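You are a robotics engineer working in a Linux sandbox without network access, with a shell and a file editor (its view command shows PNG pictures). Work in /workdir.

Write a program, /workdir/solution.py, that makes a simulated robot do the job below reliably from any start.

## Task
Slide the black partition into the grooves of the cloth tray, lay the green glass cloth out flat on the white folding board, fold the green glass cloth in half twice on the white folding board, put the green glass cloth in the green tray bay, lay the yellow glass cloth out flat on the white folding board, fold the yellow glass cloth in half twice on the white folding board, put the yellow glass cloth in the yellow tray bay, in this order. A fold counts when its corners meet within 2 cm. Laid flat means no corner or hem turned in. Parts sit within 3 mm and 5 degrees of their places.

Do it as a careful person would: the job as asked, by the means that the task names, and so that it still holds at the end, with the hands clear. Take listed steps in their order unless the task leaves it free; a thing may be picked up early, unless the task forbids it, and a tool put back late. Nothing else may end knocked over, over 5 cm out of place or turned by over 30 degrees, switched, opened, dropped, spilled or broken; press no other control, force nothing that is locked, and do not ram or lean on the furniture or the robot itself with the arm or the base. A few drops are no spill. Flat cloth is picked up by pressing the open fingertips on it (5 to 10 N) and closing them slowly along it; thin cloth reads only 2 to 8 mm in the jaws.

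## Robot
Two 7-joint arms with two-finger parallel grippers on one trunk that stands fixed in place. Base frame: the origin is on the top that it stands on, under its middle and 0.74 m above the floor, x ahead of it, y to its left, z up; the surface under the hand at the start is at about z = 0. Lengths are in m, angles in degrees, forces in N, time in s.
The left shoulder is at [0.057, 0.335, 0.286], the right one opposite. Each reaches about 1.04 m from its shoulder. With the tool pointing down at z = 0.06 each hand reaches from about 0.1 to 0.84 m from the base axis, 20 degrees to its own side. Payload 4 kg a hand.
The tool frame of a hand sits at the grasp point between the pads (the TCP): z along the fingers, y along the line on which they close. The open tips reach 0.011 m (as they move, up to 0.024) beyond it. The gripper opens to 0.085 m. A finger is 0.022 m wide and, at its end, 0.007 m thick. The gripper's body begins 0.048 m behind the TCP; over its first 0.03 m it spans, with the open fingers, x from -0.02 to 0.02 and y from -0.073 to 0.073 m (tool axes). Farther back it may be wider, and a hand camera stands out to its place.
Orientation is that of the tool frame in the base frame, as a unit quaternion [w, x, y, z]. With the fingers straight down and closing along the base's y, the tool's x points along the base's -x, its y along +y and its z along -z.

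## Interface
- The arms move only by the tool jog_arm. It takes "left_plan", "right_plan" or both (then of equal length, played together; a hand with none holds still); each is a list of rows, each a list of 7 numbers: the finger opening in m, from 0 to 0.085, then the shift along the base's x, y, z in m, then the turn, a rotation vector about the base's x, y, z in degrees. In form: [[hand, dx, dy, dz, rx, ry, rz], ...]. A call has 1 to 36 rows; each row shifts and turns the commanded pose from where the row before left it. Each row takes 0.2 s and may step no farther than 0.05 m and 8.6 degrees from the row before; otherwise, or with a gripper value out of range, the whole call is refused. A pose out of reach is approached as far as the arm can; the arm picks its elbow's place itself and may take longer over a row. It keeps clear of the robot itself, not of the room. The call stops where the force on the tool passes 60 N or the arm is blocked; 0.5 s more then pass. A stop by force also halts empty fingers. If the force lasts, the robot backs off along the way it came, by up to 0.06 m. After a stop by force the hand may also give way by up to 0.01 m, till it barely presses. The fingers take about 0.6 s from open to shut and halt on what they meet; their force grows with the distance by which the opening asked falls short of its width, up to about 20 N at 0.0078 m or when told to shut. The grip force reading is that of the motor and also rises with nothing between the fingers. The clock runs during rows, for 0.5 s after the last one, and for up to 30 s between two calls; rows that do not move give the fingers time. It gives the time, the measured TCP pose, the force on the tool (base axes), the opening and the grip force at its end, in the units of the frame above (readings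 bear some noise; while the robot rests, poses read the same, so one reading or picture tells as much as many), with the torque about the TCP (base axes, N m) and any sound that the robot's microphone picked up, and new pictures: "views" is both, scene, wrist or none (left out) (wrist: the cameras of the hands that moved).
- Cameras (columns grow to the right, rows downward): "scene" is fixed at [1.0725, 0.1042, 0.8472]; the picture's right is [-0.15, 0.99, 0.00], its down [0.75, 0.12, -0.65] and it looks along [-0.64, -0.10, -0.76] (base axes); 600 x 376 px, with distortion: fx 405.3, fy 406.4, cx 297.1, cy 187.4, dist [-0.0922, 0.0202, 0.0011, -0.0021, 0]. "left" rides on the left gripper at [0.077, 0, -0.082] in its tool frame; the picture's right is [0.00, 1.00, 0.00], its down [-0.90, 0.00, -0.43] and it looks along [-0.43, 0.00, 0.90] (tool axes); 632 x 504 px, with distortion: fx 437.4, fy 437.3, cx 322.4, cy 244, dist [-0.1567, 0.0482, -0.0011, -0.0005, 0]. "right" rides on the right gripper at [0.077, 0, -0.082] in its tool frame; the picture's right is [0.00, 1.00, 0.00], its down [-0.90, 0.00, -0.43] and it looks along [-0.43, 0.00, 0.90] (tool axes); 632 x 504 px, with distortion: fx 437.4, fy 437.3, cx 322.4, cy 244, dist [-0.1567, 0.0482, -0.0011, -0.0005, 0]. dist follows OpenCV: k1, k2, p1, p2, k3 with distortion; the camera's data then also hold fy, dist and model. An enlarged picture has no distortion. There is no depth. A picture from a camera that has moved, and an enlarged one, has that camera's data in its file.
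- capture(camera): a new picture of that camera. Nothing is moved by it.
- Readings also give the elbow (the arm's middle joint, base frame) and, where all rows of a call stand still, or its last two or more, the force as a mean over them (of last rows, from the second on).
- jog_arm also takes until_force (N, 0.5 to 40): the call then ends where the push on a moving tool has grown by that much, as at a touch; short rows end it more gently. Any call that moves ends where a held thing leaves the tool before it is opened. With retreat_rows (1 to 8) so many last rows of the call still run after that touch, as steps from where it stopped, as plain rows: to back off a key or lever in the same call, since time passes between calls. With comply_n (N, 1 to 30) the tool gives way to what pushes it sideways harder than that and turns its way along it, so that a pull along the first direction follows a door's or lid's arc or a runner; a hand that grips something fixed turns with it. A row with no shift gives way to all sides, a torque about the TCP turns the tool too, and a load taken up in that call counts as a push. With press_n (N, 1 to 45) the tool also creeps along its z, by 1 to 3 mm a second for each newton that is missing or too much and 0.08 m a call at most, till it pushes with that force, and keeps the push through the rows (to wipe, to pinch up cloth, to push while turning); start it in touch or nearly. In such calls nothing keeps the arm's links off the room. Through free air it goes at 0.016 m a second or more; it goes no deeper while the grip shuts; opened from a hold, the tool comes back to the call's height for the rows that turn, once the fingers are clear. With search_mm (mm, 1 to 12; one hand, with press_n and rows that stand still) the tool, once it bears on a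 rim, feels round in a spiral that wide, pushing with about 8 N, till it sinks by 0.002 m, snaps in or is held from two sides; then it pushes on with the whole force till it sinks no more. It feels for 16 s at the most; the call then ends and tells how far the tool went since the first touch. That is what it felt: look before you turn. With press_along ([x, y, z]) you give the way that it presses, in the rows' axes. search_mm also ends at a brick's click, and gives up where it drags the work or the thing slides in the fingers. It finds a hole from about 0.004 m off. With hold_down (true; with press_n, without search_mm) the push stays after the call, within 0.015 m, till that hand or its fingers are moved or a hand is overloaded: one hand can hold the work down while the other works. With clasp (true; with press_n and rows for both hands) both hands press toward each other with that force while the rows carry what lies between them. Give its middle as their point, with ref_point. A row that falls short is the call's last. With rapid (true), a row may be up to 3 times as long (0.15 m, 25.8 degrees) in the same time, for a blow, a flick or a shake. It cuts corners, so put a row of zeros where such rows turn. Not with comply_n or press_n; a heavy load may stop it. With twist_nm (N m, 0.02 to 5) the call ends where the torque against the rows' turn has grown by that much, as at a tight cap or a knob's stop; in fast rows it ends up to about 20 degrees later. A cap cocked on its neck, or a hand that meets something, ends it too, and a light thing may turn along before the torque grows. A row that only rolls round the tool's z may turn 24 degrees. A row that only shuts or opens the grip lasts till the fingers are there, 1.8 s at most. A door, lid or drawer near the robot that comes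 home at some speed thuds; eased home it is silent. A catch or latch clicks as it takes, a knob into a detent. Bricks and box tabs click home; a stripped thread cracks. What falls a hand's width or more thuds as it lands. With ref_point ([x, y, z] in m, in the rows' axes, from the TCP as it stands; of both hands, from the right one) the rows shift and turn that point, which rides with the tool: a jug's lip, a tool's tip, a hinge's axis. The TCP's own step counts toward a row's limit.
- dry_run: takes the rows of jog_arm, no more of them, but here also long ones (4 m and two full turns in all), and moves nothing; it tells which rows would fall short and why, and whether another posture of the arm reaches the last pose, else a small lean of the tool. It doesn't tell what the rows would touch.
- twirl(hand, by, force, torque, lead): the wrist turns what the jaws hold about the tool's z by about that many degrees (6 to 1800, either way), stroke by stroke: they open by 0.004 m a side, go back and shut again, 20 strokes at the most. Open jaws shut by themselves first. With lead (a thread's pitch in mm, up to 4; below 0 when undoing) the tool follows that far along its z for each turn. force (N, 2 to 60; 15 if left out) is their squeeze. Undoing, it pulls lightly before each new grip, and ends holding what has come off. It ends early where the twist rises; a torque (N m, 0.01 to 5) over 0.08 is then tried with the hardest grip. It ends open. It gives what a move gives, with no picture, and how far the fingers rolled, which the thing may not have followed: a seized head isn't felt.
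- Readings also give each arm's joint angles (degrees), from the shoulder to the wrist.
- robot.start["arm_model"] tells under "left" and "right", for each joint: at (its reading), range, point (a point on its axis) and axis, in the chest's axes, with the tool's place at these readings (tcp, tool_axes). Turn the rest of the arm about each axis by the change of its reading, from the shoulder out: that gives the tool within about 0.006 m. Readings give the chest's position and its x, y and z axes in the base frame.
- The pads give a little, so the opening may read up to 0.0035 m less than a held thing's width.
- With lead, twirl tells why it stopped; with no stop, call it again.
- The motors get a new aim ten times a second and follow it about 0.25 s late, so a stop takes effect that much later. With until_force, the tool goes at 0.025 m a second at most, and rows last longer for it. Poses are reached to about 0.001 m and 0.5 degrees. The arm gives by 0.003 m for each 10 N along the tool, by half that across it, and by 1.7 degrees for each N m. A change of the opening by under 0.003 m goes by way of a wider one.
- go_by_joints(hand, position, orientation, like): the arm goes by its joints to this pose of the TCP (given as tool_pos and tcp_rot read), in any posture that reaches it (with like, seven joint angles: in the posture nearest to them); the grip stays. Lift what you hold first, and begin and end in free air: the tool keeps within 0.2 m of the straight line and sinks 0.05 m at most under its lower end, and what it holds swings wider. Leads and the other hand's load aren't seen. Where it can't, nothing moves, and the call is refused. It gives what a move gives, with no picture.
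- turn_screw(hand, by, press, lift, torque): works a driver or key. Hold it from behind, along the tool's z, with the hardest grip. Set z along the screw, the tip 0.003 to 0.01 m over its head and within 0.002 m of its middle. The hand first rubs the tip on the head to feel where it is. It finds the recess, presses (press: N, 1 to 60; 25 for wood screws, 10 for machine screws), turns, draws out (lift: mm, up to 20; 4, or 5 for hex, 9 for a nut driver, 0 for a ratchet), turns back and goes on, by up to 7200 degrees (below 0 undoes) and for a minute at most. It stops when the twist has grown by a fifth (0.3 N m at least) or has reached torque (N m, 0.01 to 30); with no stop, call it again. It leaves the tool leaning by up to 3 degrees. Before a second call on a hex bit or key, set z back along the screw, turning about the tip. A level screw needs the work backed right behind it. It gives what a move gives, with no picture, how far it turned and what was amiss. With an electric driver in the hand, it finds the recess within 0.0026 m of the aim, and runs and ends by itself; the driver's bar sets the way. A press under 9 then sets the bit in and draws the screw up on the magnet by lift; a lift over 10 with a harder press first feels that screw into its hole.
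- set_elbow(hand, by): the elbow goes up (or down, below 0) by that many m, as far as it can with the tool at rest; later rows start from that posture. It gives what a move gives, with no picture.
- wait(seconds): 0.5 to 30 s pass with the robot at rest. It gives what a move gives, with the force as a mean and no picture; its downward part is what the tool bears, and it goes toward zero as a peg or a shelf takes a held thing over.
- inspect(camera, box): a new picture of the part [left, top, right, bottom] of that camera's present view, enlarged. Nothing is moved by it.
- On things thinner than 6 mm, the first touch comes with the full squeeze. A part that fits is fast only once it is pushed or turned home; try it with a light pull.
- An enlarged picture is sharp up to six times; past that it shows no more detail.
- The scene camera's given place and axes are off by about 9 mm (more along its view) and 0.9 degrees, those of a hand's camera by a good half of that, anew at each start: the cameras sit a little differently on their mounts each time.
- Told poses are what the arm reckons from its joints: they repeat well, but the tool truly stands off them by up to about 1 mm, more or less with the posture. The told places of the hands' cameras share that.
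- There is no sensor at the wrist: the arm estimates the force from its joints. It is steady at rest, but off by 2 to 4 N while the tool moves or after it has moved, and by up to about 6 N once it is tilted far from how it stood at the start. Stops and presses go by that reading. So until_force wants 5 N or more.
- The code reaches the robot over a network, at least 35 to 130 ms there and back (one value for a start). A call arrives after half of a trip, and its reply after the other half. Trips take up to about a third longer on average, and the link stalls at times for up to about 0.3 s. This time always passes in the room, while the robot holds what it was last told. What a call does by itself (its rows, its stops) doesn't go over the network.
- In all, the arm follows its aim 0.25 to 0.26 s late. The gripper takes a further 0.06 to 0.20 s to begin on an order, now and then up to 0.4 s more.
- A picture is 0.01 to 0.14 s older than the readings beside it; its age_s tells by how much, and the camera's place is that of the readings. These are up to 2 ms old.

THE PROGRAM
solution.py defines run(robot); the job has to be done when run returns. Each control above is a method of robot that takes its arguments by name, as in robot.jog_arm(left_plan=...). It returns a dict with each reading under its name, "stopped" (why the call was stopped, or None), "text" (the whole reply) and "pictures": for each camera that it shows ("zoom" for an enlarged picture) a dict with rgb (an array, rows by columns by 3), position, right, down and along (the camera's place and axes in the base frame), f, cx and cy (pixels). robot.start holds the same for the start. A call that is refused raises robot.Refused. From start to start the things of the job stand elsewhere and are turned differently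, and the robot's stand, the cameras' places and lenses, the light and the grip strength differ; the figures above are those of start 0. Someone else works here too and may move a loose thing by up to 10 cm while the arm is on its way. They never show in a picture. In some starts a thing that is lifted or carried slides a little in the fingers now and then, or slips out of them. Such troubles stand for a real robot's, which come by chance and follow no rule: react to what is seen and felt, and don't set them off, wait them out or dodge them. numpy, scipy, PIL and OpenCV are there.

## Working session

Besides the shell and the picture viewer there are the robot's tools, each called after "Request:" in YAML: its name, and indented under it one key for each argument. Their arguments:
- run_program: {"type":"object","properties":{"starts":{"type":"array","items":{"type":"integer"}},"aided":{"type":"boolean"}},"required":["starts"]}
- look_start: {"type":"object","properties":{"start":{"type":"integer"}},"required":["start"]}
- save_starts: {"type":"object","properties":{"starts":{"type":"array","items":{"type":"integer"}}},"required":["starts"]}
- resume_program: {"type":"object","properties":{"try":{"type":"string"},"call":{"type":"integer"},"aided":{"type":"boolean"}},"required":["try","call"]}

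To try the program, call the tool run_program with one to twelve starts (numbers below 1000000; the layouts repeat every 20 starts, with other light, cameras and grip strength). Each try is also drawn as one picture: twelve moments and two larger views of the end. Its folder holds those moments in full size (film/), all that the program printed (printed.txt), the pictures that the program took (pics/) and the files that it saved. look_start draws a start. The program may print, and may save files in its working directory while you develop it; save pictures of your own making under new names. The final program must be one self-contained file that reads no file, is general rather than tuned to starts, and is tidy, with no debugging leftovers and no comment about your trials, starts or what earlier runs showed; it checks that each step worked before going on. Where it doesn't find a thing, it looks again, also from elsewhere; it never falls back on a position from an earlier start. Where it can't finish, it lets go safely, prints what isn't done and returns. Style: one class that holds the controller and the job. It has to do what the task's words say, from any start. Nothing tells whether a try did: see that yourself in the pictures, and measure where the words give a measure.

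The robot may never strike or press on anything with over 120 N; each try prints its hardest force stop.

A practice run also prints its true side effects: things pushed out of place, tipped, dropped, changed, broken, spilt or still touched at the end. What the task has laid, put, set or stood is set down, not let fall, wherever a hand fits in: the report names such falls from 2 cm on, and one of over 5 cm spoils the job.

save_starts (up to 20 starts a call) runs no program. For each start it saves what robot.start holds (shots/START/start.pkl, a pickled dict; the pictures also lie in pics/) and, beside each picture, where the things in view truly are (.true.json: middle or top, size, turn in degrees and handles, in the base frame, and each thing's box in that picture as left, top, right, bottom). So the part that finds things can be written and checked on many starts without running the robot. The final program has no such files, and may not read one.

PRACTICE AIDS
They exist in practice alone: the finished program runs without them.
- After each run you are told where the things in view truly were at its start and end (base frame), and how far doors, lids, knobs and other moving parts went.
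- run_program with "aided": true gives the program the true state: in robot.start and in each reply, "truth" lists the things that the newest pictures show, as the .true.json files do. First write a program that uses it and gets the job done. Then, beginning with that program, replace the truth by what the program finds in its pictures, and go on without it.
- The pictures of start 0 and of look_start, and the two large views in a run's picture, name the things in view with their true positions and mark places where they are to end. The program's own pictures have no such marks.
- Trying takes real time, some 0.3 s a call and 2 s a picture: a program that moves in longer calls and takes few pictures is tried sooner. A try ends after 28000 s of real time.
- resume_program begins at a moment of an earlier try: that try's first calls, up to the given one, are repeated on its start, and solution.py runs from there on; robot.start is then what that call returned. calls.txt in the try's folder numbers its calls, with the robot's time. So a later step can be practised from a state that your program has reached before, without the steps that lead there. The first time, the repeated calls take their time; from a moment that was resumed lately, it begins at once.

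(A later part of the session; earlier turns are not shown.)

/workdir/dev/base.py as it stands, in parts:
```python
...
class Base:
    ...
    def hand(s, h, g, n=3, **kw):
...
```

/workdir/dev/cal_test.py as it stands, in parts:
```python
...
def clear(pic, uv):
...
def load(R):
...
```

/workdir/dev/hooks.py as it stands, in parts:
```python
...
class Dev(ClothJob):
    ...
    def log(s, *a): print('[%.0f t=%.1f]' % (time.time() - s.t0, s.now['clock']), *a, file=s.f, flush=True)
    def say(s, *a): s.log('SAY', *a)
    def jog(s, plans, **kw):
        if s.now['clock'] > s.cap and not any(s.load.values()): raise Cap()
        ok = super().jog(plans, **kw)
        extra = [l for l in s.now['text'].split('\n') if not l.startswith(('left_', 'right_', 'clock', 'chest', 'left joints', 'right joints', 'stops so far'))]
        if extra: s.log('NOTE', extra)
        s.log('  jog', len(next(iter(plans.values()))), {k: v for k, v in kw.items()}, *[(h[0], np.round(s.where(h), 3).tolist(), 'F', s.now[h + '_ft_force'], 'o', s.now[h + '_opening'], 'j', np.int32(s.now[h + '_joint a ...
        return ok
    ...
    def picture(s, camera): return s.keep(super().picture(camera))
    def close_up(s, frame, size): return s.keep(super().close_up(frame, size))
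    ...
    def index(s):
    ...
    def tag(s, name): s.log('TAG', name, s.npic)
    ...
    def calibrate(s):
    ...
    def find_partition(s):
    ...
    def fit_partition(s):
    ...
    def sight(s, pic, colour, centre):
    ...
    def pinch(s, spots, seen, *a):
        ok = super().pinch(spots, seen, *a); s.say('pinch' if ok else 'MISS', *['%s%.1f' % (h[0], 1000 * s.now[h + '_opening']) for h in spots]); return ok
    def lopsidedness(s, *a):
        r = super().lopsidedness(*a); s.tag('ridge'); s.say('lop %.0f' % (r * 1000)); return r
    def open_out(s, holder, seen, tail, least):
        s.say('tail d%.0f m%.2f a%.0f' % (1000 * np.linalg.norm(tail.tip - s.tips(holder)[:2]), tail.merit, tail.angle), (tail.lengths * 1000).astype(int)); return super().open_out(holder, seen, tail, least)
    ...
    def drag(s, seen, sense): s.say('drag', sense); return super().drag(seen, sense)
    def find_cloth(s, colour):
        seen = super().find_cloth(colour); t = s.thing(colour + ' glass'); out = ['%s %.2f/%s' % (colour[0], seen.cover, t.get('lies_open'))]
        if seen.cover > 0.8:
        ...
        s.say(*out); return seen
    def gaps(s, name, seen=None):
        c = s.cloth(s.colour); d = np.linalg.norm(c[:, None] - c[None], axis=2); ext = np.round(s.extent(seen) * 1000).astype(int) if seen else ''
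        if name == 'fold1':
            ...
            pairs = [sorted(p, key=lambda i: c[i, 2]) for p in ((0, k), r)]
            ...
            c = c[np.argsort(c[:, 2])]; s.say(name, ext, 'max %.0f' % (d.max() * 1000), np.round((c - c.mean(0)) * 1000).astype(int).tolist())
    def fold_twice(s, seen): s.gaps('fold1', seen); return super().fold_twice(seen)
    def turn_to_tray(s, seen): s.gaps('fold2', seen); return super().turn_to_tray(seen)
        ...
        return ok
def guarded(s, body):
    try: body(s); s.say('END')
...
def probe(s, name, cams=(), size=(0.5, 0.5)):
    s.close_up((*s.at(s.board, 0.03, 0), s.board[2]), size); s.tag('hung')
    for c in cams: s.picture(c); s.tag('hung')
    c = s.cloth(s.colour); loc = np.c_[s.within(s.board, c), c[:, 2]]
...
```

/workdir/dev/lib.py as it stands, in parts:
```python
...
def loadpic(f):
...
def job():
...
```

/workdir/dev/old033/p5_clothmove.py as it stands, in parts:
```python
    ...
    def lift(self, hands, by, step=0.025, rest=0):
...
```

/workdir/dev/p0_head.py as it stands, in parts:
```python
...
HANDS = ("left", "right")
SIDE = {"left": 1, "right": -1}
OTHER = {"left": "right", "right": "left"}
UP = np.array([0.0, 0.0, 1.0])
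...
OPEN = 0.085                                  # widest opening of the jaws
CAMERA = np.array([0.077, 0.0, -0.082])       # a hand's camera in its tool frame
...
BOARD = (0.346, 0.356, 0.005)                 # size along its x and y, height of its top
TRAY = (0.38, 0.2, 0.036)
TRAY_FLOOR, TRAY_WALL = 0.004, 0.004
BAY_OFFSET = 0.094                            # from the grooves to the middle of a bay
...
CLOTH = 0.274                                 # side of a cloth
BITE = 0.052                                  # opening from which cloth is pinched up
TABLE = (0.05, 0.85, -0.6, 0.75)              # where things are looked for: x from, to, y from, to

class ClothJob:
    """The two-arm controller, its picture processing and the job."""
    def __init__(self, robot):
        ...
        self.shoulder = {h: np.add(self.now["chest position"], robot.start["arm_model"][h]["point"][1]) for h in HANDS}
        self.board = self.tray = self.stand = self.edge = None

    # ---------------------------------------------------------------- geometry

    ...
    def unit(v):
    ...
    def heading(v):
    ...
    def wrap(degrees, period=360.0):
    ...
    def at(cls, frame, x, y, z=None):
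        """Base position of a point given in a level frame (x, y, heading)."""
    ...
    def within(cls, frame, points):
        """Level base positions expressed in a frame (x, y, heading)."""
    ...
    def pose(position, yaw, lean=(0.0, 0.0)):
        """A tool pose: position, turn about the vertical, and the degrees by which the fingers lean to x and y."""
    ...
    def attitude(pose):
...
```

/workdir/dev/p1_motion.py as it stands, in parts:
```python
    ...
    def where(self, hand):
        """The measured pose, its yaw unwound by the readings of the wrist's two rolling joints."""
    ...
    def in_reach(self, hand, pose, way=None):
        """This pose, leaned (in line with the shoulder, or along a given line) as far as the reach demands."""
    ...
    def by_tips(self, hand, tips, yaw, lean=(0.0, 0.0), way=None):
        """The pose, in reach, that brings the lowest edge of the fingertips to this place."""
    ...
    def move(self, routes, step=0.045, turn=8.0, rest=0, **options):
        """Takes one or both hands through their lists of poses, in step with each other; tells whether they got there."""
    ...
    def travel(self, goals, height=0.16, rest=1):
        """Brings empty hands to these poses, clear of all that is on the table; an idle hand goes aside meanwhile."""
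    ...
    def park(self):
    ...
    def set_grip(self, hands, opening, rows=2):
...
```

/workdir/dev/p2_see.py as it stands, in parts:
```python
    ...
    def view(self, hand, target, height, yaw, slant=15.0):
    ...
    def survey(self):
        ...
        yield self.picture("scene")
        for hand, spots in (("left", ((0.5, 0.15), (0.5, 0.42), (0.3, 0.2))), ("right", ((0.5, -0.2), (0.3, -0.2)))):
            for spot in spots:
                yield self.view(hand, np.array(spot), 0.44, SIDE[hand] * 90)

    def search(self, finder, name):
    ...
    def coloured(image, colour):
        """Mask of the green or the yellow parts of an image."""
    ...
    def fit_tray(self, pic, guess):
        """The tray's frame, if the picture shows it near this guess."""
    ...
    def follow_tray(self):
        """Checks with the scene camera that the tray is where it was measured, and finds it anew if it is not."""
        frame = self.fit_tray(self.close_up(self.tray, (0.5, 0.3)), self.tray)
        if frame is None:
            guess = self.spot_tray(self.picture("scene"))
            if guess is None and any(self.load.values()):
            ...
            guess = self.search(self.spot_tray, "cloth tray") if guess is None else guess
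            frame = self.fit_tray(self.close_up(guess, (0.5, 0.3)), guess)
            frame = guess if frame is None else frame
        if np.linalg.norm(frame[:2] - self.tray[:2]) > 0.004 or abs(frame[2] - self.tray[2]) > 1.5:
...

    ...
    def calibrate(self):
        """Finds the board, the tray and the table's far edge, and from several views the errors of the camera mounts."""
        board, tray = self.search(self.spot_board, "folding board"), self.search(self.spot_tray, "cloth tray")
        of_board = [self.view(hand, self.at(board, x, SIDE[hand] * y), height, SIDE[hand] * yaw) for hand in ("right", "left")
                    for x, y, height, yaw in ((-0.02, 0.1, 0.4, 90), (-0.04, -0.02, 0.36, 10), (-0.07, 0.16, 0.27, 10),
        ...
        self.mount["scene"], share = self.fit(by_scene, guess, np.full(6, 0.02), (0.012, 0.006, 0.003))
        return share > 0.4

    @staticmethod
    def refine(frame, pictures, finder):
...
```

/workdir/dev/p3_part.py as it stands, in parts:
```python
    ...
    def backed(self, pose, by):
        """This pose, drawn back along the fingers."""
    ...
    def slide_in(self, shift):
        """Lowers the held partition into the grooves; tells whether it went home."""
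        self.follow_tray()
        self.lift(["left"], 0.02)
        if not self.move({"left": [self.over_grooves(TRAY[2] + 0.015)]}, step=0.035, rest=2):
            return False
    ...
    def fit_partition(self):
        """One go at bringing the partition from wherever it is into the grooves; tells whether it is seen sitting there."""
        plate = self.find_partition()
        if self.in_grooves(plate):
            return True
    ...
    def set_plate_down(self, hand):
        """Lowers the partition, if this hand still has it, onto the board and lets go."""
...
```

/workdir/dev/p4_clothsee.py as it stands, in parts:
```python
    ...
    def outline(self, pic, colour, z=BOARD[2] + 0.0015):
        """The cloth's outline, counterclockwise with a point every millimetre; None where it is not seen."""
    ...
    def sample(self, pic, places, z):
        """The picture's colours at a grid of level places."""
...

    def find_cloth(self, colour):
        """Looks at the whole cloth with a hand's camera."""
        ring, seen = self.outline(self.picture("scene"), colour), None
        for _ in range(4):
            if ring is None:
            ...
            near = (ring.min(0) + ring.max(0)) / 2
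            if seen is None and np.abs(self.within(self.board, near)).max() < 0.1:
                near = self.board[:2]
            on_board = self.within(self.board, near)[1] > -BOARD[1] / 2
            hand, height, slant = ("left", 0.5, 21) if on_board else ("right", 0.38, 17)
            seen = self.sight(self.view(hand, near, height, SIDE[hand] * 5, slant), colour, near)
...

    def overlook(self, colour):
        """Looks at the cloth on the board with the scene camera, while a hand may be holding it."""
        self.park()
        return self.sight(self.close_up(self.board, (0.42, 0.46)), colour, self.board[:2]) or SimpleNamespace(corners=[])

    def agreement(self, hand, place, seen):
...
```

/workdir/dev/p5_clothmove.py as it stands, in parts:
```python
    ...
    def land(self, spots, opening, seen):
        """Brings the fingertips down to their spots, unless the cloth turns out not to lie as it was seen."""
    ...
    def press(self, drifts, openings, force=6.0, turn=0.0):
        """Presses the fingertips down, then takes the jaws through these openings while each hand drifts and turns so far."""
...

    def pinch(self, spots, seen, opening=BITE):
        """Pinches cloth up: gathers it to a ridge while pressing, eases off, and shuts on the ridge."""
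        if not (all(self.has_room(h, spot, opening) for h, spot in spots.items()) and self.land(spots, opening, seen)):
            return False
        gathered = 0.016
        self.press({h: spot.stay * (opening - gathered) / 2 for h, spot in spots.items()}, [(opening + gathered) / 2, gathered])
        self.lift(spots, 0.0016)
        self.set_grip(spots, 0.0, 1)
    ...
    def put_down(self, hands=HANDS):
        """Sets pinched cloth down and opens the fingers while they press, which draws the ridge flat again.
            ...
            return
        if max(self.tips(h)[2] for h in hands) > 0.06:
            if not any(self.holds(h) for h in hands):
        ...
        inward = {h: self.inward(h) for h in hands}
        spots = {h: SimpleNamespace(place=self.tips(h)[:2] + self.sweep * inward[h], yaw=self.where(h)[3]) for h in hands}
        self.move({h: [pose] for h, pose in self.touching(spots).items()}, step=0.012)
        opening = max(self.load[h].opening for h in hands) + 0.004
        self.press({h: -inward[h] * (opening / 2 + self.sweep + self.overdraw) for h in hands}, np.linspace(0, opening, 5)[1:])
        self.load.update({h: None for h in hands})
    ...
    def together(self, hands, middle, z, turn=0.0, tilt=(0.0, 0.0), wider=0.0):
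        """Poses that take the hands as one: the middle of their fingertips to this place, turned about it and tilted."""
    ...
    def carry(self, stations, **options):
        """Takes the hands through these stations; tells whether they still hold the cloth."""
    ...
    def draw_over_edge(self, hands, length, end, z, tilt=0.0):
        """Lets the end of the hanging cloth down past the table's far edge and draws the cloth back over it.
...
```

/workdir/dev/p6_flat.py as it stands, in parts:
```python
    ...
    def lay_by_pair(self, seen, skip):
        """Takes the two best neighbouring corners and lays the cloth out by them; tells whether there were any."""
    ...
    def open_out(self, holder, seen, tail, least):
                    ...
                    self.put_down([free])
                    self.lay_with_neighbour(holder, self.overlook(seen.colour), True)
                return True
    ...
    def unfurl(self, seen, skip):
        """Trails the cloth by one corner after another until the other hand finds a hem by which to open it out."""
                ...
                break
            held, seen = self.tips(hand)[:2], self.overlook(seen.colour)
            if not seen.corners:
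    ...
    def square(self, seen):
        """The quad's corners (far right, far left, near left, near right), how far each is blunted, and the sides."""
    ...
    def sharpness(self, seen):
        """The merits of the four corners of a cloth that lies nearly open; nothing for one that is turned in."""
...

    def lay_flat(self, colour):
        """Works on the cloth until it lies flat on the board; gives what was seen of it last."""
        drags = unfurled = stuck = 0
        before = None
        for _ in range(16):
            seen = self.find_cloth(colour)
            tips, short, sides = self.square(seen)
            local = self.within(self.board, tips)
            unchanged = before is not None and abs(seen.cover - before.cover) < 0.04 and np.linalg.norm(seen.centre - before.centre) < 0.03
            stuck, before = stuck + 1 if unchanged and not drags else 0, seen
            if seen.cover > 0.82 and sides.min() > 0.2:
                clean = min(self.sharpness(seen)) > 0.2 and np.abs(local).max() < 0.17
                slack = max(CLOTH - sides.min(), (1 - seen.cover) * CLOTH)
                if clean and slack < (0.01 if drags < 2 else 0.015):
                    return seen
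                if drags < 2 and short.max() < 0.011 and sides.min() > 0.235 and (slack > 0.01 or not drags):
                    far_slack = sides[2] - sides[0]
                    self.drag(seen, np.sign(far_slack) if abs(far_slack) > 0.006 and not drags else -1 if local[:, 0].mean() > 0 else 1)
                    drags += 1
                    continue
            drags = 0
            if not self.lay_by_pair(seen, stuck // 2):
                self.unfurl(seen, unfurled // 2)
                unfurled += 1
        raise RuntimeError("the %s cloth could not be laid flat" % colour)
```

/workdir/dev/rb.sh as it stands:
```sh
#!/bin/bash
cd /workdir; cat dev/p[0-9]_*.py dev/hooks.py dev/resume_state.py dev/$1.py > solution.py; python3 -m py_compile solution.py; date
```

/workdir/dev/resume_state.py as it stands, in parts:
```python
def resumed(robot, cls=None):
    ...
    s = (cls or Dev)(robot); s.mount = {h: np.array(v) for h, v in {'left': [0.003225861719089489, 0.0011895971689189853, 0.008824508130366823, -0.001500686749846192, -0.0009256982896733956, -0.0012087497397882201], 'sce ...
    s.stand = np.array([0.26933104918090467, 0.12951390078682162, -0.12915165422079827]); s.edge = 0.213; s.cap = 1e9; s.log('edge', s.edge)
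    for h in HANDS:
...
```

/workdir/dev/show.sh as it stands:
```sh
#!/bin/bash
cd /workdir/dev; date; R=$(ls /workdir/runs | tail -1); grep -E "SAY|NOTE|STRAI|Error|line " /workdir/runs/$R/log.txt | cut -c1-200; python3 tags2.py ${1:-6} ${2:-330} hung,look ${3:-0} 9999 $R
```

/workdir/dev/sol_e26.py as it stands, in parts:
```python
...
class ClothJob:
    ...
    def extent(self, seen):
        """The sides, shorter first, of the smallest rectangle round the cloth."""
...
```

```bash
cd /workdir/dev; mkdir -p old046; cp p[0-9]_*.py hooks.py old046/; python3 - <<'E'
import re
def sub(f, a, b, n=1):
    s = open(f).read(); assert s.count(a) == n, (f, a, s.count(a)); open(f, 'w').write(s.replace(a, b))
# --- head
sub('p0_head.py', "        self.board = self.tray = self.stand = self.edge = None\n", "        self.board = self.tray = self.stand = self.edge = None\n        self.overseen = False\n")
# --- see
sub('p2_see.py', '''        for hand, spots in (("left", ((0.5, 0.15), (0.5, 0.42), (0.3, 0.2))), ("right", ((0.5, -0.2), (0.3, -0.2)))):
            for spot in spots:
                yield self.view(hand, np.array(spot), 0.44, SIDE[hand] * 90)
''', '''        for hand, spots in (("left", ((0.47, 0.13), (0.46, 0.44), (0.33, 0.2))), ("right", ((0.5, -0.22), (0.33, -0.2)))):
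            for spot in spots:
                yield self.view(hand, np.array(spot), 0.55, SIDE[hand] * 5, 17)
''')
sub('p2_see.py', '''        """Checks with the scene camera that the tray is where it was measured, and finds it anew if it is not."""
        frame = self.fit_tray(self.close_up(self.tray, (0.5, 0.3)), self.tray)
        if frame is None:
''', '''        """Checks that the tray is where it was measured, and finds it anew if it is not."""
        def measure(near):
            return self.fit_tray(self.close_up(near, (0.5, 0.3)) if self.overseen else self.view("left", near, 0.4, 90, 13), near)

        if self.load["left"] and not self.overseen:
            return
        frame = measure(self.tray)
        if frame is None:
''')
sub('p2_see.py', "            frame = self.fit_tray(self.close_up(guess, (0.5, 0.3)), guess)\n", "            frame = measure(guess)\n")
sub('p2_see.py', '''        return share > 0.4

''', '''        self.overseen = share > 0.4 and overview["position"][0] > self.board[0]
        if share <= 0.4:
            self.mount["scene"] = guess
        return True

''')
sub('p2_see.py', '''        """Finds the board, the tray and the table's far edge, and from several views the errors of the camera mounts."""''',
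 '''        """Finds the board, the tray and the table's far edge, and from several views the errors of the camera mounts.

        Notes whether the scene camera oversees the board from the front, where the arms are not in its way."""''')
sub('p3_part.py', '''        plate = self.find_partition()
        if self.in_grooves''', '''        self.follow_tray()
        plate = self.find_partition()
        if self.in_grooves''')
# --- cloth seeing
sub('p4_clothsee.py', '''    def find_cloth(self, colour):
        """Looks at the whole cloth with a hand's camera."""
        ring, seen = self.outline(self.picture("scene"), colour), None
''', '''    def find_cloth(self, colour, laid=None):
        """Looks at the whole cloth with a hand's camera; laid is the place of the board at which it was left, if known."""
        ring, seen = self.outline(self.picture("scene"), colour) if laid is None else self.at(self.board, *laid)[None], None
''')
sub('p4_clothsee.py', "            if seen is None and np.abs(self.within(self.board, near)).max() < 0.1:", "            if seen is None and laid is None and np.abs(self.within(self.board, near)).max() < 0.1:")
sub('p4_clothsee.py', '''("left", 0.5, 21) if on_board''', '''("left", 0.5 if laid is None else 0.42, 18) if on_board''')
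sub('p4_clothsee.py', '''    def overlook(self, colour):
        """Looks at the cloth on the board with the scene camera, while a hand may be holding it."""
        self.park()
        return self.sight(self.close_up(self.board, (0.42, 0.46)), colour, self.board[:2]) or SimpleNamespace(corners=[])
''', '''    def overlook(self, holder, colour):
        """Looks at the cloth that this hand holds on the board: with the scene camera, or else with the other hand's."""
        if self.overseen:
            self.park()
            pic = self.close_up(self.board, (0.42, 0.46))
        else:
            free = OTHER[holder]
            watch = self.pose((0, 0, 0), SIDE[free] * 90, (0, -SIDE[free] * 42))
            watch[:3] = self.at(self.board, 0.04, SIDE[free] * 0.28, 0.38) - self.attitude(watch).apply(CAMERA)
            self.grip[free] = OPEN
            self.travel({free: watch}, rest=2)
            pic = self.picture(free)
        return self.sight(pic, colour, self.board[:2]) or SimpleNamespace(corners=[])
''')
s = open('p4_clothsee.py').read()
s = s[:s.index('    def lopsidedness')] + '''    def mismatch(self, hand, colour, outward):
        """By how much the two corners beside the ridge that this hand holds will miss each other: along their hem and across it."""
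        frame, pic = np.array([*self.tips(hand)[:2], self.heading(outward)]), self.picture(hand)
        grid = np.stack(np.meshgrid(np.arange(0.055, 0.16, 0.001), np.arange(-0.05, 0.06, 0.001), indexing="ij"), -1)
        corners = []
        for side in (1, -1):
            colours = self.sample(pic, self.at(frame, grid[..., 1:], side * grid[..., :1]), BOARD[2] + 0.003)
            cells = grid[cv2.erode(np.uint8(self.coloured(colours, colour)), np.ones((3, 3))) > 0]
            if not len(cells):
                return np.full(2, CLOTH)
            corners.append(cells[cells.sum(1) > cells.sum(1).max() - 0.01].mean(0))
        return corners[0] - corners[1]

'''
open('p4_clothsee.py', 'w').write(s)
# --- handling
sub('p5_clothmove.py', '''    def pinch(self, spots, seen, opening=BITE):
        """Pinches cloth up: gathers it to a ridge while pressing, eases off, and shuts on the ridge."""
''', '''    def pinch(self, spots, seen, opening=BITE, gathered=0.016, rows=2, force=6.0):
        """Pinches cloth up: gathers it to a ridge of this width while pressing, eases off, and shuts on the ridge."""
''')
sub('p5_clothmove.py', '''        gathered = 0.016
        self.press({h: spot.stay * (opening - gathered) / 2 for h, spot in spots.items()}, [(opening + gathered) / 2, gathered])
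''', '''        self.press({h: spot.stay * (opening - gathered) / 2 for h, spot in spots.items()}, np.linspace(opening, gathered, rows + 1)[1:], force)
''')
sub('p5_clothmove.py', "self.tips(h)[:2] + self.sweep * inward[h]", "self.tips(h)[:2] + 0.02 * inward[h]")
sub('p5_clothmove.py', "(opening / 2 + self.sweep + self.overdraw)", "(opening / 2 + 0.023)")
sub('p5_clothmove.py', "if max(self.tips(h)[2] for h in hands) > 0.06:", "if max(self.tips(h)[2] for h in hands) > 0.07:")
# --- flat
sub('p6_flat.py', "self.overlook(seen.colour), True)", "self.overlook(holder, seen.colour), True)")
sub('p6_flat.py', "self.tips(hand)[:2], self.overlook(seen.colour)", "self.tips(hand)[:2], self.overlook(hand, seen.colour)")
s = open('p6_flat.py').read()
s = s[:s.index('    def lay_flat')] + '''    def lay_flat(self, colour):
        """Works on the cloth until it lies flat on the board; gives what was seen of it last."""
        drags = unfurled = stuck = 0
        cover = -1.0
        while self.now["clock"] < PATIENCE:
            seen = self.find_cloth(colour)
            tips, short, sides = self.square(seen)
            local, nearly = self.within(self.board, tips), seen.cover > 0.82 and sides.min() > 0.2
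            if nearly:
                sharp, centred = min(self.sharpness(seen)) > 0.2, np.abs(local).max() < 0.17
                slack = max(CLOTH - sides.min(), (1 - seen.cover) * CLOTH)
                if sharp and centred and slack < (0.01 if drags < 2 else 0.015):
                    return seen
                if drags < 2 + sharp and short.max() < 0.011 and sides.min() > 0.235 and (sharp or slack > 0.01 or not drags):
                    far_slack = sides[2] - sides[0]
                    self.drag(seen, np.sign(far_slack) if abs(far_slack) > 0.006 and not drags else -1 if local[:, 0].mean() > 0 else 1)
                    drags += 1
                    continue
            stuck = stuck + 1 if -0.1 < seen.cover - cover < (0.02 if nearly else 0.06) else 0
            drags, cover = 0, seen.cover
            if stuck > (8 if nearly else 3) or not self.lay_by_pair(seen, stuck // 2 if nearly else stuck):
                self.unfurl(seen, unfurled // 2)
                unfurled, cover = unfurled + 1, -1.0
        raise RuntimeError("the %s cloth could not be laid flat" % colour)

'''
open('p6_flat.py', 'w').write(s)
sub('p0_head.py', "TABLE = (0.05", "PATIENCE = 2000                               # s of the robot's clock after which no cloth is laid out anew\nTABLE = (0.05")
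E
cat > p7_fold.py <<'E'
    # ---------------------------------------------------------------- folding

    def points(self, seen):
        """The very tips of a four-sided outline, in the order that square() has."""
        tips, found = self.square(seen)[0], []
        for k, tip in enumerate(tips):
            out = self.unit(self.unit(tip - tips[k - 1]) + self.unit(tip - tips[(k + 1) % 4]))
            found.append(seen.ring[np.argmax(seen.ring @ out - (np.linalg.norm(seen.ring - tip, axis=1) > 0.03))] + 0.0028 * out)
        return np.array(found)

    def has_shape(self, seen, shares, slack):
        """Whether the outline fills a rectangle with these shares of the cloth's side, as it does when the layers' corners meet."""
        sides = np.sort(cv2.minAreaRect(seen.ring.astype(np.float32))[1])
        return np.all(np.abs(sides - CLOTH * np.array(shares)) < slack) and seen.cover * CLOTH ** 2 > 0.8 * sides.prod()

    def square_up(self, seen):
        """Stretches a flat cloth that lies askew along its shorter diagonal; tells whether it needed that."""
        tips = self.points(seen)
        ends, other = sorted(([1, 3], [2, 0]), key=lambda ends: np.linalg.norm(np.subtract(*tips[ends])))
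        short_by = np.linalg.norm(np.subtract(*tips[other])) - np.linalg.norm(np.subtract(*tips[ends]))
        way = self.unit(np.subtract(*tips[ends]))
        spots = {h: SimpleNamespace(place=tips[k] - SIDE[h] * 0.035 * way, yaw=SIDE[h] * 90) for h, k in zip(HANDS, ends)}
        if short_by < 0.007:
            return False
        if self.land(spots, 0.0, seen):
            self.press({h: SIDE[h] * way * min(short_by, 0.018) for h in HANDS}, [0.0] * 4, 10)
            self.lift(HANDS, 0.04)
        return True

    def iron(self, seen):
        """Holds the doubled cloth down at one end of its spine and runs the other hand's fingertips along it."""
        tips = self.points(seen)
        frame = np.array([*tips[:2].mean(0), self.heading(tips[1] - tips[0])])
        local = self.within(frame, seen.ring)
        spine = np.median(local[(np.abs(local[:, 0]) < 0.1) & (local[:, 1] > 0.07), 1]) - 0.005
        spots = {h: SimpleNamespace(place=self.at(frame, x, spine), yaw=SIDE[h] * 180) for h, x in zip(HANDS, (-0.035, -0.125))}
        if self.land(spots, 0.0, seen):
            self.jog({"right": [[0] * 7] * 5}, press_n=14, hold_down=True)
            self.pressed["right"] = 14
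            self.press({"left": 0.135 * self.way(frame[2])}, [0.0] * 12, 6)
            self.lift(HANDS, 0.05)

    def lift_ridge(self, seen, line, yaws, inset, bite, gathered):
        """Pinches the cloth at both ends of a line (x, y, heading) and lifts it until its halves slope down to either side."""
        local = self.within(line, seen.ring)
        crossing = local[np.argsort(np.abs(local[:, 1]))[:48], 0]
        ends = {h: np.median(crossing[SIDE[h] * (crossing - crossing.mean()) >= 0]) - SIDE[h] * inset for h in HANDS}
        spots = {h: SimpleNamespace(place=self.at(line, ends[h], 0), yaw=line[2] + yaw, stay=np.zeros(2)) for h, yaw in zip(HANDS, yaws)}
        return self.pinch(spots, seen, bite, gathered, self.gather_rows, self.gather_force) and self.lift(HANDS, 0.03, rest=1)

    def lay_doubled(self, y, tilt):
        """Lifts the ridge until both halves hang together, and lays them down with the spine toward the robot."""
        middle, apart = np.mean([self.tips(h)[:2] for h in HANDS], 0), (self.tips("left") - self.tips("right"))[:2]
        turn = self.wrap(self.board[2] + 90 - self.heading(apart))
        stations = [self.together(HANDS, middle, 0.165), self.together(HANDS, self.at(self.board, 0.13, y), 0.165, turn, wider=0.003)]
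        if not (self.carry(stations, step=0.03, rest=1) and self.draw_over_edge(HANDS, CLOTH / 2, (0.0, y), 0.014, tilt)):
            return False
        self.slip_off(HANDS)
        return True

    def slip_off(self, hands):
        """Opens the fingers and draws them off the spine along their length, so that they don't roll it."""
        self.set_grip(hands, 0.022)
        self.load.update({h: None for h in hands})
        self.move({h: [self.in_reach(h, self.backed(self.where(h), 0.06))] for h in hands}, step=0.02)

    def fold_once(self, seen, slack):
        """Doubles the flat cloth, unless its corners would miss each other by more than slack."""
        tips = self.points(seen)
        left, right = tips[[1, 2]].mean(0), tips[[0, 3]].mean(0)
        line = np.array([*(left + right) / 2, self.heading(left - right)])
        return (self.lift_ridge(seen, line, (0, -180), 0.011, BITE, self.gathered[0])
                and max(abs(self.mismatch(h, seen.colour, SIDE[h] * self.way(line[2]))[0]) for h in HANDS) < slack
                and self.lay_doubled(0.0, 30))

    def fold_twice(self, seen, slack):
        """Doubles the doubled cloth, unless its corners would miss each other by more than slack."""
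        tips = self.points(seen)
        line = np.array([*tips[:2].mean(0), self.heading(tips[1] - tips[0]) - 90])
        return (self.lift_ridge(seen, line, (180, -180), 0.013, 0.058, self.gathered[1])
                and np.linalg.norm(self.mismatch("left", seen.colour, self.way(line[2]))) < slack
                and self.lay_doubled(-0.06, self.second_tilt))

    def fold_up(self, colour, slack):
        """One go at laying the cloth out and folding it twice; gives the folded cloth as seen, or None."""
        seen = self.lay_flat(colour)
        if self.square_up(seen):
            seen = self.find_cloth(colour)
        if not (self.has_shape(seen, (1, 1), 0.04) and self.fold_once(seen, slack)):
            return None
        seen = self.find_cloth(colour, (0.05, 0))
        if self.ironing and self.has_shape(seen, (0.5, 1), 0.03):
            self.iron(seen)
            seen = self.find_cloth(colour, (0.05, 0))
        for slack in self.slacks:
            if not self.has_shape(seen, (0.5, 1), 0.03):
                break
            folded = self.fold_twice(seen, slack)
            self.put_down()
            seen = self.find_cloth(colour, (0.05, -0.06 * folded))
        return seen if self.has_shape(seen, (0.5, 0.5), 0.04) else None

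    # ---------------------------------------------------------------- storing

    def bay(self, colour):
        """The frame of this colour's bay; its y points away from the board."""
        return np.array([*self.at(self.tray, BAY_OFFSET if colour == "green" else -BAY_OFFSET, 0), self.wrap(self.tray[2], 180)])

    def before_bay(self, colour):
        """The place of the board from which a cloth is drawn into its bay."""
        return np.clip(self.within(self.board, self.bay(colour))[0], -0.085, 0.085), 0.03

    def turn_to_tray(self, seen):
        """Presses on the folded cloth and slides it in front of its bay, turning its spine from the robot to the tray."""
        tips = self.square(seen)[0]
        spine = self.heading(tips[2] + tips[3] - tips[0] - tips[1])
        turn = self.wrap(self.board[2] + 90 - spine)
        spot = self.spot("left", tips.mean(0), self.way(spine + 45), then=turn)
        if not self.land({"left": spot}, 0.08, seen):
            return False
        self.press({"left": self.at(self.board, *self.before_bay(seen.colour)) - spot.place}, [0.08] * 14, 5, turn)
        self.lift(["left"], 0.05)
        return True

    def slide_into_bay(self, seen):
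        """Takes the folded cloth at its spine, which faces the tray, and draws it over the wall into its bay.

        Tells whether it got as far as the wall."""
        tips = self.square(seen)[0]
        inward = self.unit(tips[0] + tips[3] - tips[1] - tips[2])
        spot = self.spot("left", tips[1:3].mean(0) + self.scoop[0] * inward, inward)
        if not (self.pinch({"left": spot}, seen, 0.06, *self.scoop[1:]) and self.now["left_opening"] > 0.0031):
            self.put_down()
            return False
        self.follow_tray()
        bay = self.bay(seen.colour)
        turn = self.wrap(bay[2] - 90 - self.heading(inward))
        path = ((-0.17, 0.045, 5), (-0.135, 0.06, 15), (-0.05, 0.058, 25), (0.02, 0.035, 25), (0.052, 0.016, 15))
        self.carry([self.together(["left"], self.at(bay, 0, y), z, turn, -tilt * self.way(bay[2] + 90)) for y, z, tilt in path], step=0.02)
        got = self.within(bay, self.tips("left"))[1]
        self.slip_off(["left"])
        return got > -0.05

    def is_on_wall(self, colour):
        """Whether some of the cloth lies on the wall between its bay and the board."""
        bay = self.bay(colour)
        pic = self.view("left", self.at(bay, 0, -TRAY[1] / 2), 0.3, 180)
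        wall = self.at(bay, np.linspace(-0.08, 0.08, 80)[:, None, None], np.linspace(0.001, 0.003, 5)[:, None] - TRAY[1] / 2)
        return self.coloured(self.sample(pic, wall, TRAY[2]), colour).mean() > 0.1

    def draw_in(self, colour):
        """Presses on a cloth that lies partly in its bay and draws it farther in."""
        bay, self.grip["left"] = self.bay(colour), 0.06
        down = self.by_tips("left", self.at(bay, 0, -0.045, TRAY_FLOOR + 0.01), bay[2] + 90)
        if self.travel({"left": down + [0, 0, 0.07, 0, 0, 0]}):
            self.move({"left": [down]}, step=0.005, until_force=6)
            self.press({"left": 0.03 * self.way(bay[2] + 90)}, [0.06] * 4)
            self.lift(["left"], 0.08)

    def store(self, seen):
        """Puts the folded cloth into its bay; tells whether it is seen to lie there."""
        colour, turned = seen.colour, False
        self.follow_tray()
        for _ in range(6):
            if not turned:
                turned = self.turn_to_tray(seen)
            elif self.slide_into_bay(seen):
                break
            seen = self.find_cloth(colour, self.before_bay(colour))
            if not self.has_shape(seen, (0.5, 0.5), 0.045):
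                return False
        else:
            return False
        for _ in range(5):
            if not self.is_on_wall(colour):
                return True
            self.draw_in(colour)
        return False

E
cat > p8_job.py <<'E'
    # ---------------------------------------------------------------- the job

    gather_rows, gather_force, gathered, second_tilt, ironing, scoop = 6, 9.0, (0.006, 0.008), 40, True, (0.008, 0.009, 5, 6.0)
    slacks = (0.009, 0.012, 0.016, 0.03)

    def free_hands(self):
        """Sets down whatever the hands hold."""
        for h in HANDS:
            if self.load[h] and not self.load[h].cloth:
                self.set_plate_down(h)
        self.put_down()

    def persist(self, step, tries, failure):
        """Repeats a step, which is given the number of its try, until it tells that it worked."""
        for number in range(tries):
            worked = False
            with contextlib.suppress(self.robot.Refused):
                worked = step(number)
            self.free_hands()
            if worked:
                return
        raise RuntimeError(failure)

    def do_cloth(self, colour):
        def attempt(number):
            seen = self.fold_up(colour, 0.007 + 0.002 * number)
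            return seen is not None and self.store(seen)

        self.persist(attempt, 10, "the %s cloth could not be folded and stored" % colour)

    def work(self):
        """Does the job; where it can't, it lets go and says what is left."""
        left = ["fitting the partition", "the green cloth", "the yellow cloth"]
        try:
            self.persist(lambda _: self.calibrate(), 3, "the board and the tray could not be measured")
            self.persist(lambda _: self.fit_partition(), 6, "the partition did not go into the grooves")
            for colour in ("green", "yellow"):
                del left[0]
                self.do_cloth(colour)
            left.clear()
        except RuntimeError as trouble:
            print("Stopped: %s." % trouble)
        finally:
            self.free_hands()
            self.park()
            print("Not done: %s." % ", ".join(left) if left else "The partition is fitted and both cloths lie folded in their bays.")
E
cat > run_final.txt <<'E'


def run(robot):
    ClothJob(robot).work()
E
python3 - <<'E'
from lib import *
import re
J=job()
for R in sorted(glob.glob('/workdir/runs/038_start*'))+['/workdir/runs/043_start130','/workdir/runs/046_start130']:
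    L=open(R+'/log.txt').read().split('\n')
    for i,l in enumerate(L):
        if 'TAG ridge' in l or ('043' in R and l.endswith(('hung 19','hung 20'))):
            p=loadpic(R+'/p%03d.pkl'%int(l.split()[-1])); h=p['camera']
            tip={k:p['poses'][k][:3]+0.0248*J.attitude(p['poses'][k]).apply(UP) for k in HANDS}
            J.tips=lambda k: tip[k]; J.picture=lambda k: p
            out=J.unit((tip[h]-tip[OTHER[h]])[:2])
            t=min((t for t in p['truth'] if 'own_corners' in t), key=lambda t: np.linalg.norm(np.array(t['centre'][:2])-p['board'][:2]))
            loc=J.within((*tip[h][:2],J.heading(out)),np.array(t['own_corners']))
            near=loc[loc[:,0]>-0.06]
            tr=''
            if len(near):
                a,b=near[near[:,1]>0],near[near[:,1]<0]
                tr=np.round(1000*np.array([a[:,1].mean()+b[:,1].mean(),a[:,0].mean()-b[:,0].mean()])), np.round(1000*a[:,1])
            print(R[-12:],l.split(']')[0].split()[1],h,np.round(1000*J.mismatch(h,t['name'].split()[0],out),1),tr)
E
```

```text
038_start120 t=312.6 left [-1.5 -2.8] (array([-1., -3.]), array([104.]))
038_start120 t=312.6 right [0.4 0.9] (array([-1.,  3.]), array([94.]))
038_start120 t=345.7 left [-5.4  0.6] (array([-17.,  13.]), array([114.,  77.]))
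038_start120 t=345.7 right [ 5.3 19. ] 
038_start123 t=354.9 left [-4.6 -6.4] (array([-12.,  -9.]), array([94.]))
038_start123 t=354.9 right [ 4.6 -1.4] (array([ 3., -1.]), array([105.]))
038_start124 t=273.2 left [-1.7 -6. ] (array([-0., -5.]), array([104.]))
038_start124 t=273.2 right [ 0.4 -8.3] (array([-1., -8.]), array([102.]))
038_start124 t=314.3 left [ -5.9 -12. ] (array([-2., -9.]), array([ 98., 103.]))
038_start124 t=314.3 right [ -4. -11.] 
038_start126 t=247.7 left [-5.1 -2. ] (array([-4.,  0.]), array([100.]))
038_start126 t=247.7 right [-2.2 -0. ] (array([-2.,  1.]), array([104.]))
038_start126 t=284.9 left [ 1.7 15. ] (array([-1., 14.]), array([97., 97.]))
038_start126 t=284.9 right [-11.2  15.3] 
038_start127 t=364.7 left [ 4.5 14.6] (array([ 4., 13.]), array([102.]))
038_start127 t=364.7 right [-1.2 12.7] (array([-5., 10.]), array([86.]))
038_start130 t=242.1 left [2.1 1. ] (array([4., 1.]), array([105.]))
038_start130 t=242.1 right [7.8 9.3] (array([11., 10.]), array([106.]))
038_start130 t=269.6 left [ 0.2 -8.3] (array([ 1., -6.]), array([ 99., 110.]))
038_start130 t=269.6 right [7.3 1.1] 
038_start131 t=259.1 left [-4.6 -2.5] (array([-5., -2.]), array([101.]))
038_start131 t=259.1 right [3.2 6.5] (array([8., 4.]), array([106.]))
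038_start131 t=290.8 left [-6.6 -7.2] (array([-2., -8.]), array([103., 105.]))
038_start131 t=290.8 right [-0.7 -8.1] 
043_start130 t=287.2 left [-6.5 26.6] (array([-7., 30.]), array([91., 98.]))
043_start130 t=287.2 right [-38.6  28.7] 
```

```bash
cd /workdir/dev; python3 - <<'E'
s=open('hooks.py').read()
s=s.replace('''    def lopsidedness(s, *a):
        r = super().lopsidedness(*a); s.tag('ridge'); s.say('lop %.0f' % (r * 1000)); return r
''','''    def mismatch(s, hand, *a):
        r = super().mismatch(hand, *a); s.tag('ridge'); s.say('mis', hand[0], np.round(r * 1000, 1)); return r
    def square_up(s, seen):
        s.colour = seen.colour; s.probe('flat'); t = s.points(seen); s.say('diag %.1f' % (1000 * (np.linalg.norm(t[1] - t[3]) - np.linalg.norm(t[0] - t[2])))); return super().square_up(seen)
    def fold_once(s, seen, slack): s.probe('square'); return super().fold_once(seen, slack)
    def iron(s, seen): s.probe('fold1'); return super().iron(seen)
    def fold_twice(s, seen, slack): s.probe('strip'); return super().fold_twice(seen, slack)
    def lift_ridge(s, seen, line, *a):
        s.say('line', np.round(1000 * s.within(s.board, line), 1), round(line[2] - s.board[2], 1)); ok = super().lift_ridge(seen, line, *a); s.probe('ridge'); return ok
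    def lay_doubled(s, *a):
        s.doubling = True; ok = super().lay_doubled(*a); s.doubling = False; s.probe('released'); return ok
    doubling = False
    def draw_over_edge(s, *a):
        if s.doubling: s.probe('turned')
        return super().draw_over_edge(*a)
    def slip_off(s, hands): s.probe('laid', hands); return super().slip_off(hands)
    def follow_tray(s):
        if s.load['left'] and s.load['left'].cloth: s.probe('scooped', ['left'])
        return super().follow_tray()
    def is_on_wall(s, colour):
        r = super().is_on_wall(colour); s.tag('hung'); s.probe('bay'); s.gaps('bay'); s.say('on wall', r); return r
    def closely(s, seen, corner):
        t = s.square(seen)[0]; s.view('left', t[corner] + 0.03 * s.unit(t.mean(0) - t[corner]), 0.2, 180, 12); s.tag('close')
''')
s=s.replace("def find_cloth(s, colour):\n        seen = super().find_cloth(colour);","def find_cloth(s, colour, *a):\n        s.colour = colour; seen = super().find_cloth(colour, *a);")
s=s.replace("ext = np.round(s.extent(seen) * 1000).astype(int) if seen else ''","ext = np.round(np.sort(cv2.minAreaRect(seen.ring.astype(np.float32))[1]) * 1000).astype(int) if seen else ''")
a=s.index("    def fold_twice(s, seen): s.gaps('fold1'"); b=s.index("def guarded")
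s=s[:a]+'''    def turn_to_tray(s, seen): s.gaps('fold2', seen); s.probe('fold2'); return super().turn_to_tray(seen)
    def slide_into_bay(s, seen): s.gaps('round', seen); s.probe('round'); return super().slide_into_bay(seen)
'''+s[b:]
s=s.replace('''    s.close_up((*s.at(s.board, 0.03, 0), s.board[2]), size); s.tag('hung')
''','''    if not s.known: return
    s.close_up((*s.at(s.board, 0.03, 0.15 * (name == 'bay' or name == 'laid' and len(cams) == 1)), s.board[2]), size); s.tag('hung')
''')
s=s.replace("'o', s.now[h + '_opening'], 'j'","'o', s.now[h + '_opening'], 'T', s.now[h + '_torque'], 'j'")
open('hooks.py','w').write(s)
s=open('resume_state.py').read()
s=s.replace("s.edge = 0.213;","s.edge = 0.213; s.overseen = True;")
open('resume_state.py','w').write(s)
E
cat > r8.py <<'E'
class V(Dev):
    colour = 'yellow'; slacks = (0.0, 0.03)
def body(s):
    seen = s.fold_up('yellow', 0.02)
    s.closely(seen, 1)
    s.say('stored', s.store(seen))
def run(robot):
    s = resumed(robot, V); s.cap = 480; guarded(s, body)
E
./rb.sh r8
```

```text
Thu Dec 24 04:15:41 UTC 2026
```

Request:
resume_program:
  try: "038_start130"
  call: 137
  aided: true

```text
start 130: the program ran to its end; ended at 373 s after 92 calls; force stops 1, the hardest at 60 N; side effects: none; picture: runs/047_start130/film.png
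truly, at the start (base frame, m): partition middle [0.27, 0.13, 0.03], turned 90.0 degrees; green glass cloth middle [0.563, -0.243, 0.016], its own corners [[0.557, -0.265, 0.001], [0.67, -0.226, 0.001], [0.556, -0.242, 0.003], [0.548, -0.232, 0.003]], 35% lying open; white folding board top [0.485, 0.105, 0.005], turned 90.0 degrees; green tray bay top [0.564, 0.415, 0.004], turned 90.0 degrees; yellow glass cloth middle [0.297, -0.211, 0.014], its own corners [[0.212, -0.188, 0.003], [0.322, -0.142, 0.001], [0.221, -0.256, 0.001], [0.202, -0.173, 0.001]], 30% lying open; yellow tray bay top [0.376, 0.415, 0.004], turned 90.0 degrees; cloth tray middle [0.47, 0.415, 0.018], turned 90.0 degrees
truly, at the end (base frame, m): partition middle [0.47, 0.416, 0.034], turned 90.0 degrees; green glass cloth middle [0.563, -0.243, 0.016], its own corners [[0.557, -0.265, 0.001], [0.67, -0.226, 0.001], [0.556, -0.242, 0.003], [0.548, -0.232, 0.003]], 35% lying open; white folding board top [0.485, 0.105, 0.005], turned 90.0 degrees; green tray bay top [0.564, 0.415, 0.004], turned 90.0 degrees; yellow glass cloth middle [0.495, 0.031, 0.02], its own corners [[0.586, -0.006, 0.006], [0.548, 0.103, 0.006], [0.568, 0.075, 0.01], [0.553, -0.009, 0.006]], 26% lying open; yellow tray bay top [0.376, 0.415, 0.004], turned 90.0 degrees
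```

```bash
cd /workdir/dev; ./show.sh 8 245 | cut -c1-170
```

```text
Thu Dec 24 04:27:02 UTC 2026
[6 t=231.8] SAY y 0.99/1.0 [271 276 271 275] [2 1 1 3] [0.7 1.  1.  1. ] in [-4, -5, -4, -1]
[8 t=231.8] SAY P flat 0:(149 -132 6) 1:(134 144 7) 2:(-148 137 6) 3:(-128 -135 6) |
[8 t=231.8] SAY diag -15.5
[50 t=243.1] SAY y 0.93/0.98 [272 272 267 272] [2 4 1 6] [0.6 0.9 0.9 0.8] in [-5, -4, -3, -2]
[52 t=243.1] SAY P square 0:(146 -121 6) 1:(142 155 8) 2:(-135 133 6) 3:(-126 -133 7) |
[52 t=243.1] SAY line [6.4 8. ] 91.0
[104 t=255.4] SAY pinch l2.4 r2.4
[114 t=256.6] SAY P ridge 0:(114 -126 6) 1:(105 154 7) 2:(-99 143 6) 3:(-83 -130 6) | l(4 137 56)o2.4 r(8 -108 55)o2.4
[116 t=256.6] SAY mis l [ 0.4 -7.1]
[118 t=256.6] SAY mis r [8.8 1.3]
[138 t=259.7] SAY P turned 0:(125 -146 42) 1:(122 132 43) 2:(121 131 41) 3:(115 -138 50) | l(130 124 165)o2.4 r(131 -124 164)o2.4
[179 t=264.2] SAY P laid 0:(123 -145 10) 1:(119 136 12) 2:(123 133 8) 3:(114 -143 6) | l(-1 123 15)o2.4 r(0 -125 15)o2.4
[194 t=267.4] SAY P released 0:(123 -145 10) 1:(119 136 12) 2:(123 133 7) 3:(115 -143 6) | l(-31 124 68)o22.4 r(-31 -124 67)o22.4
[208 t=270.6] STRAIGHTEN go_ r
[210 t=275.7] SAY y 0.49/0.53
[211 t=275.7] SAY P fold1 0:(123 -145 10) 1:(119 136 12) 2:(123 133 7) 3:(115 -143 6) |
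[280 t=294.4] SAY y 0.49/0.53
[282 t=294.4] SAY P strip 0:(74 -104 10) 1:(162 160 12) 2:(164 156 8) 3:(67 -100 6) |
[282 t=294.4] SAY line [119.6  27. ] -18.7
[348 t=310.7] SAY pinch l4.4 r4.1
[357 t=312.0] SAY P ridge 0:(78 -65 8) 1:(149 122 11) 2:(151 120 7) 3:(71 -61 6) | l(109 31 57)o4.4 r(9 65 56)o4.1
[359 t=312.0] SAY mis l [-2.3  7.4]
[390 t=322.2] SAY y 0.42/0.48
[391 t=322.2] SAY P strip 0:(60 -87 6) 1:(157 155 11) 2:(159 150 7) 3:(62 -69 6) |
[391 t=322.2] SAY line [109.4  34.2] -22.2
[475 t=341.5] SAY pinch l4.8 r5.3
[485 t=342.7] SAY P ridge 0:(70 -43 7) 1:(134 128 11) 2:(135 126 6) 3:(68 -32 6) | l(105 36 56)o4.8 r(22 69 57)o5.3
[488 t=342.7] SAY mis l [ 9.1 -4.8]
[522 t=347.6] NOTE ['stopped in row 15 (left hand): the force on the tool passed its limit at 60 N (the readings are from after the stop) (hand on the other arm); the com
[524 t=347.6] SAY P turned 0:(121 24 56) 1:(87 41 55) 2:(78 39 52) 3:(106 30 60) | l(124 30 165)o4.4 r(52 -16 172)o4.4
[567 t=352.6] SAY P laid 0:(95 -104 6) 1:(63 2 6) 2:(83 -26 16) 3:(71 -107 11) | l(34 -40 21)o4.8 r(-33 -81 24)o4.4
[592 t=357.9] SAY P released 0:(101 -110 6) 1:(63 -1 6) 2:(83 -29 10) 3:(68 -113 6) | l(10 -28 71)o21.6 r(-86 -90 56)o22.4
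[608 t=363.8] STRAIGHTEN go_ r
[609 t=373.0] SAY y 0.21/0.26
[609 t=373.0] SAY ERROR AttributeError("'NoneType' object has no attribute 'ring'")
  File "solution.py", line 1548, in guarded
  File "solution.py", line 1570, in body
  File "solution.py", line 1517, in closely
  File "solution.py", line 1161, in square
AttributeError: 'NoneType' object has no attribute 'ring'
```

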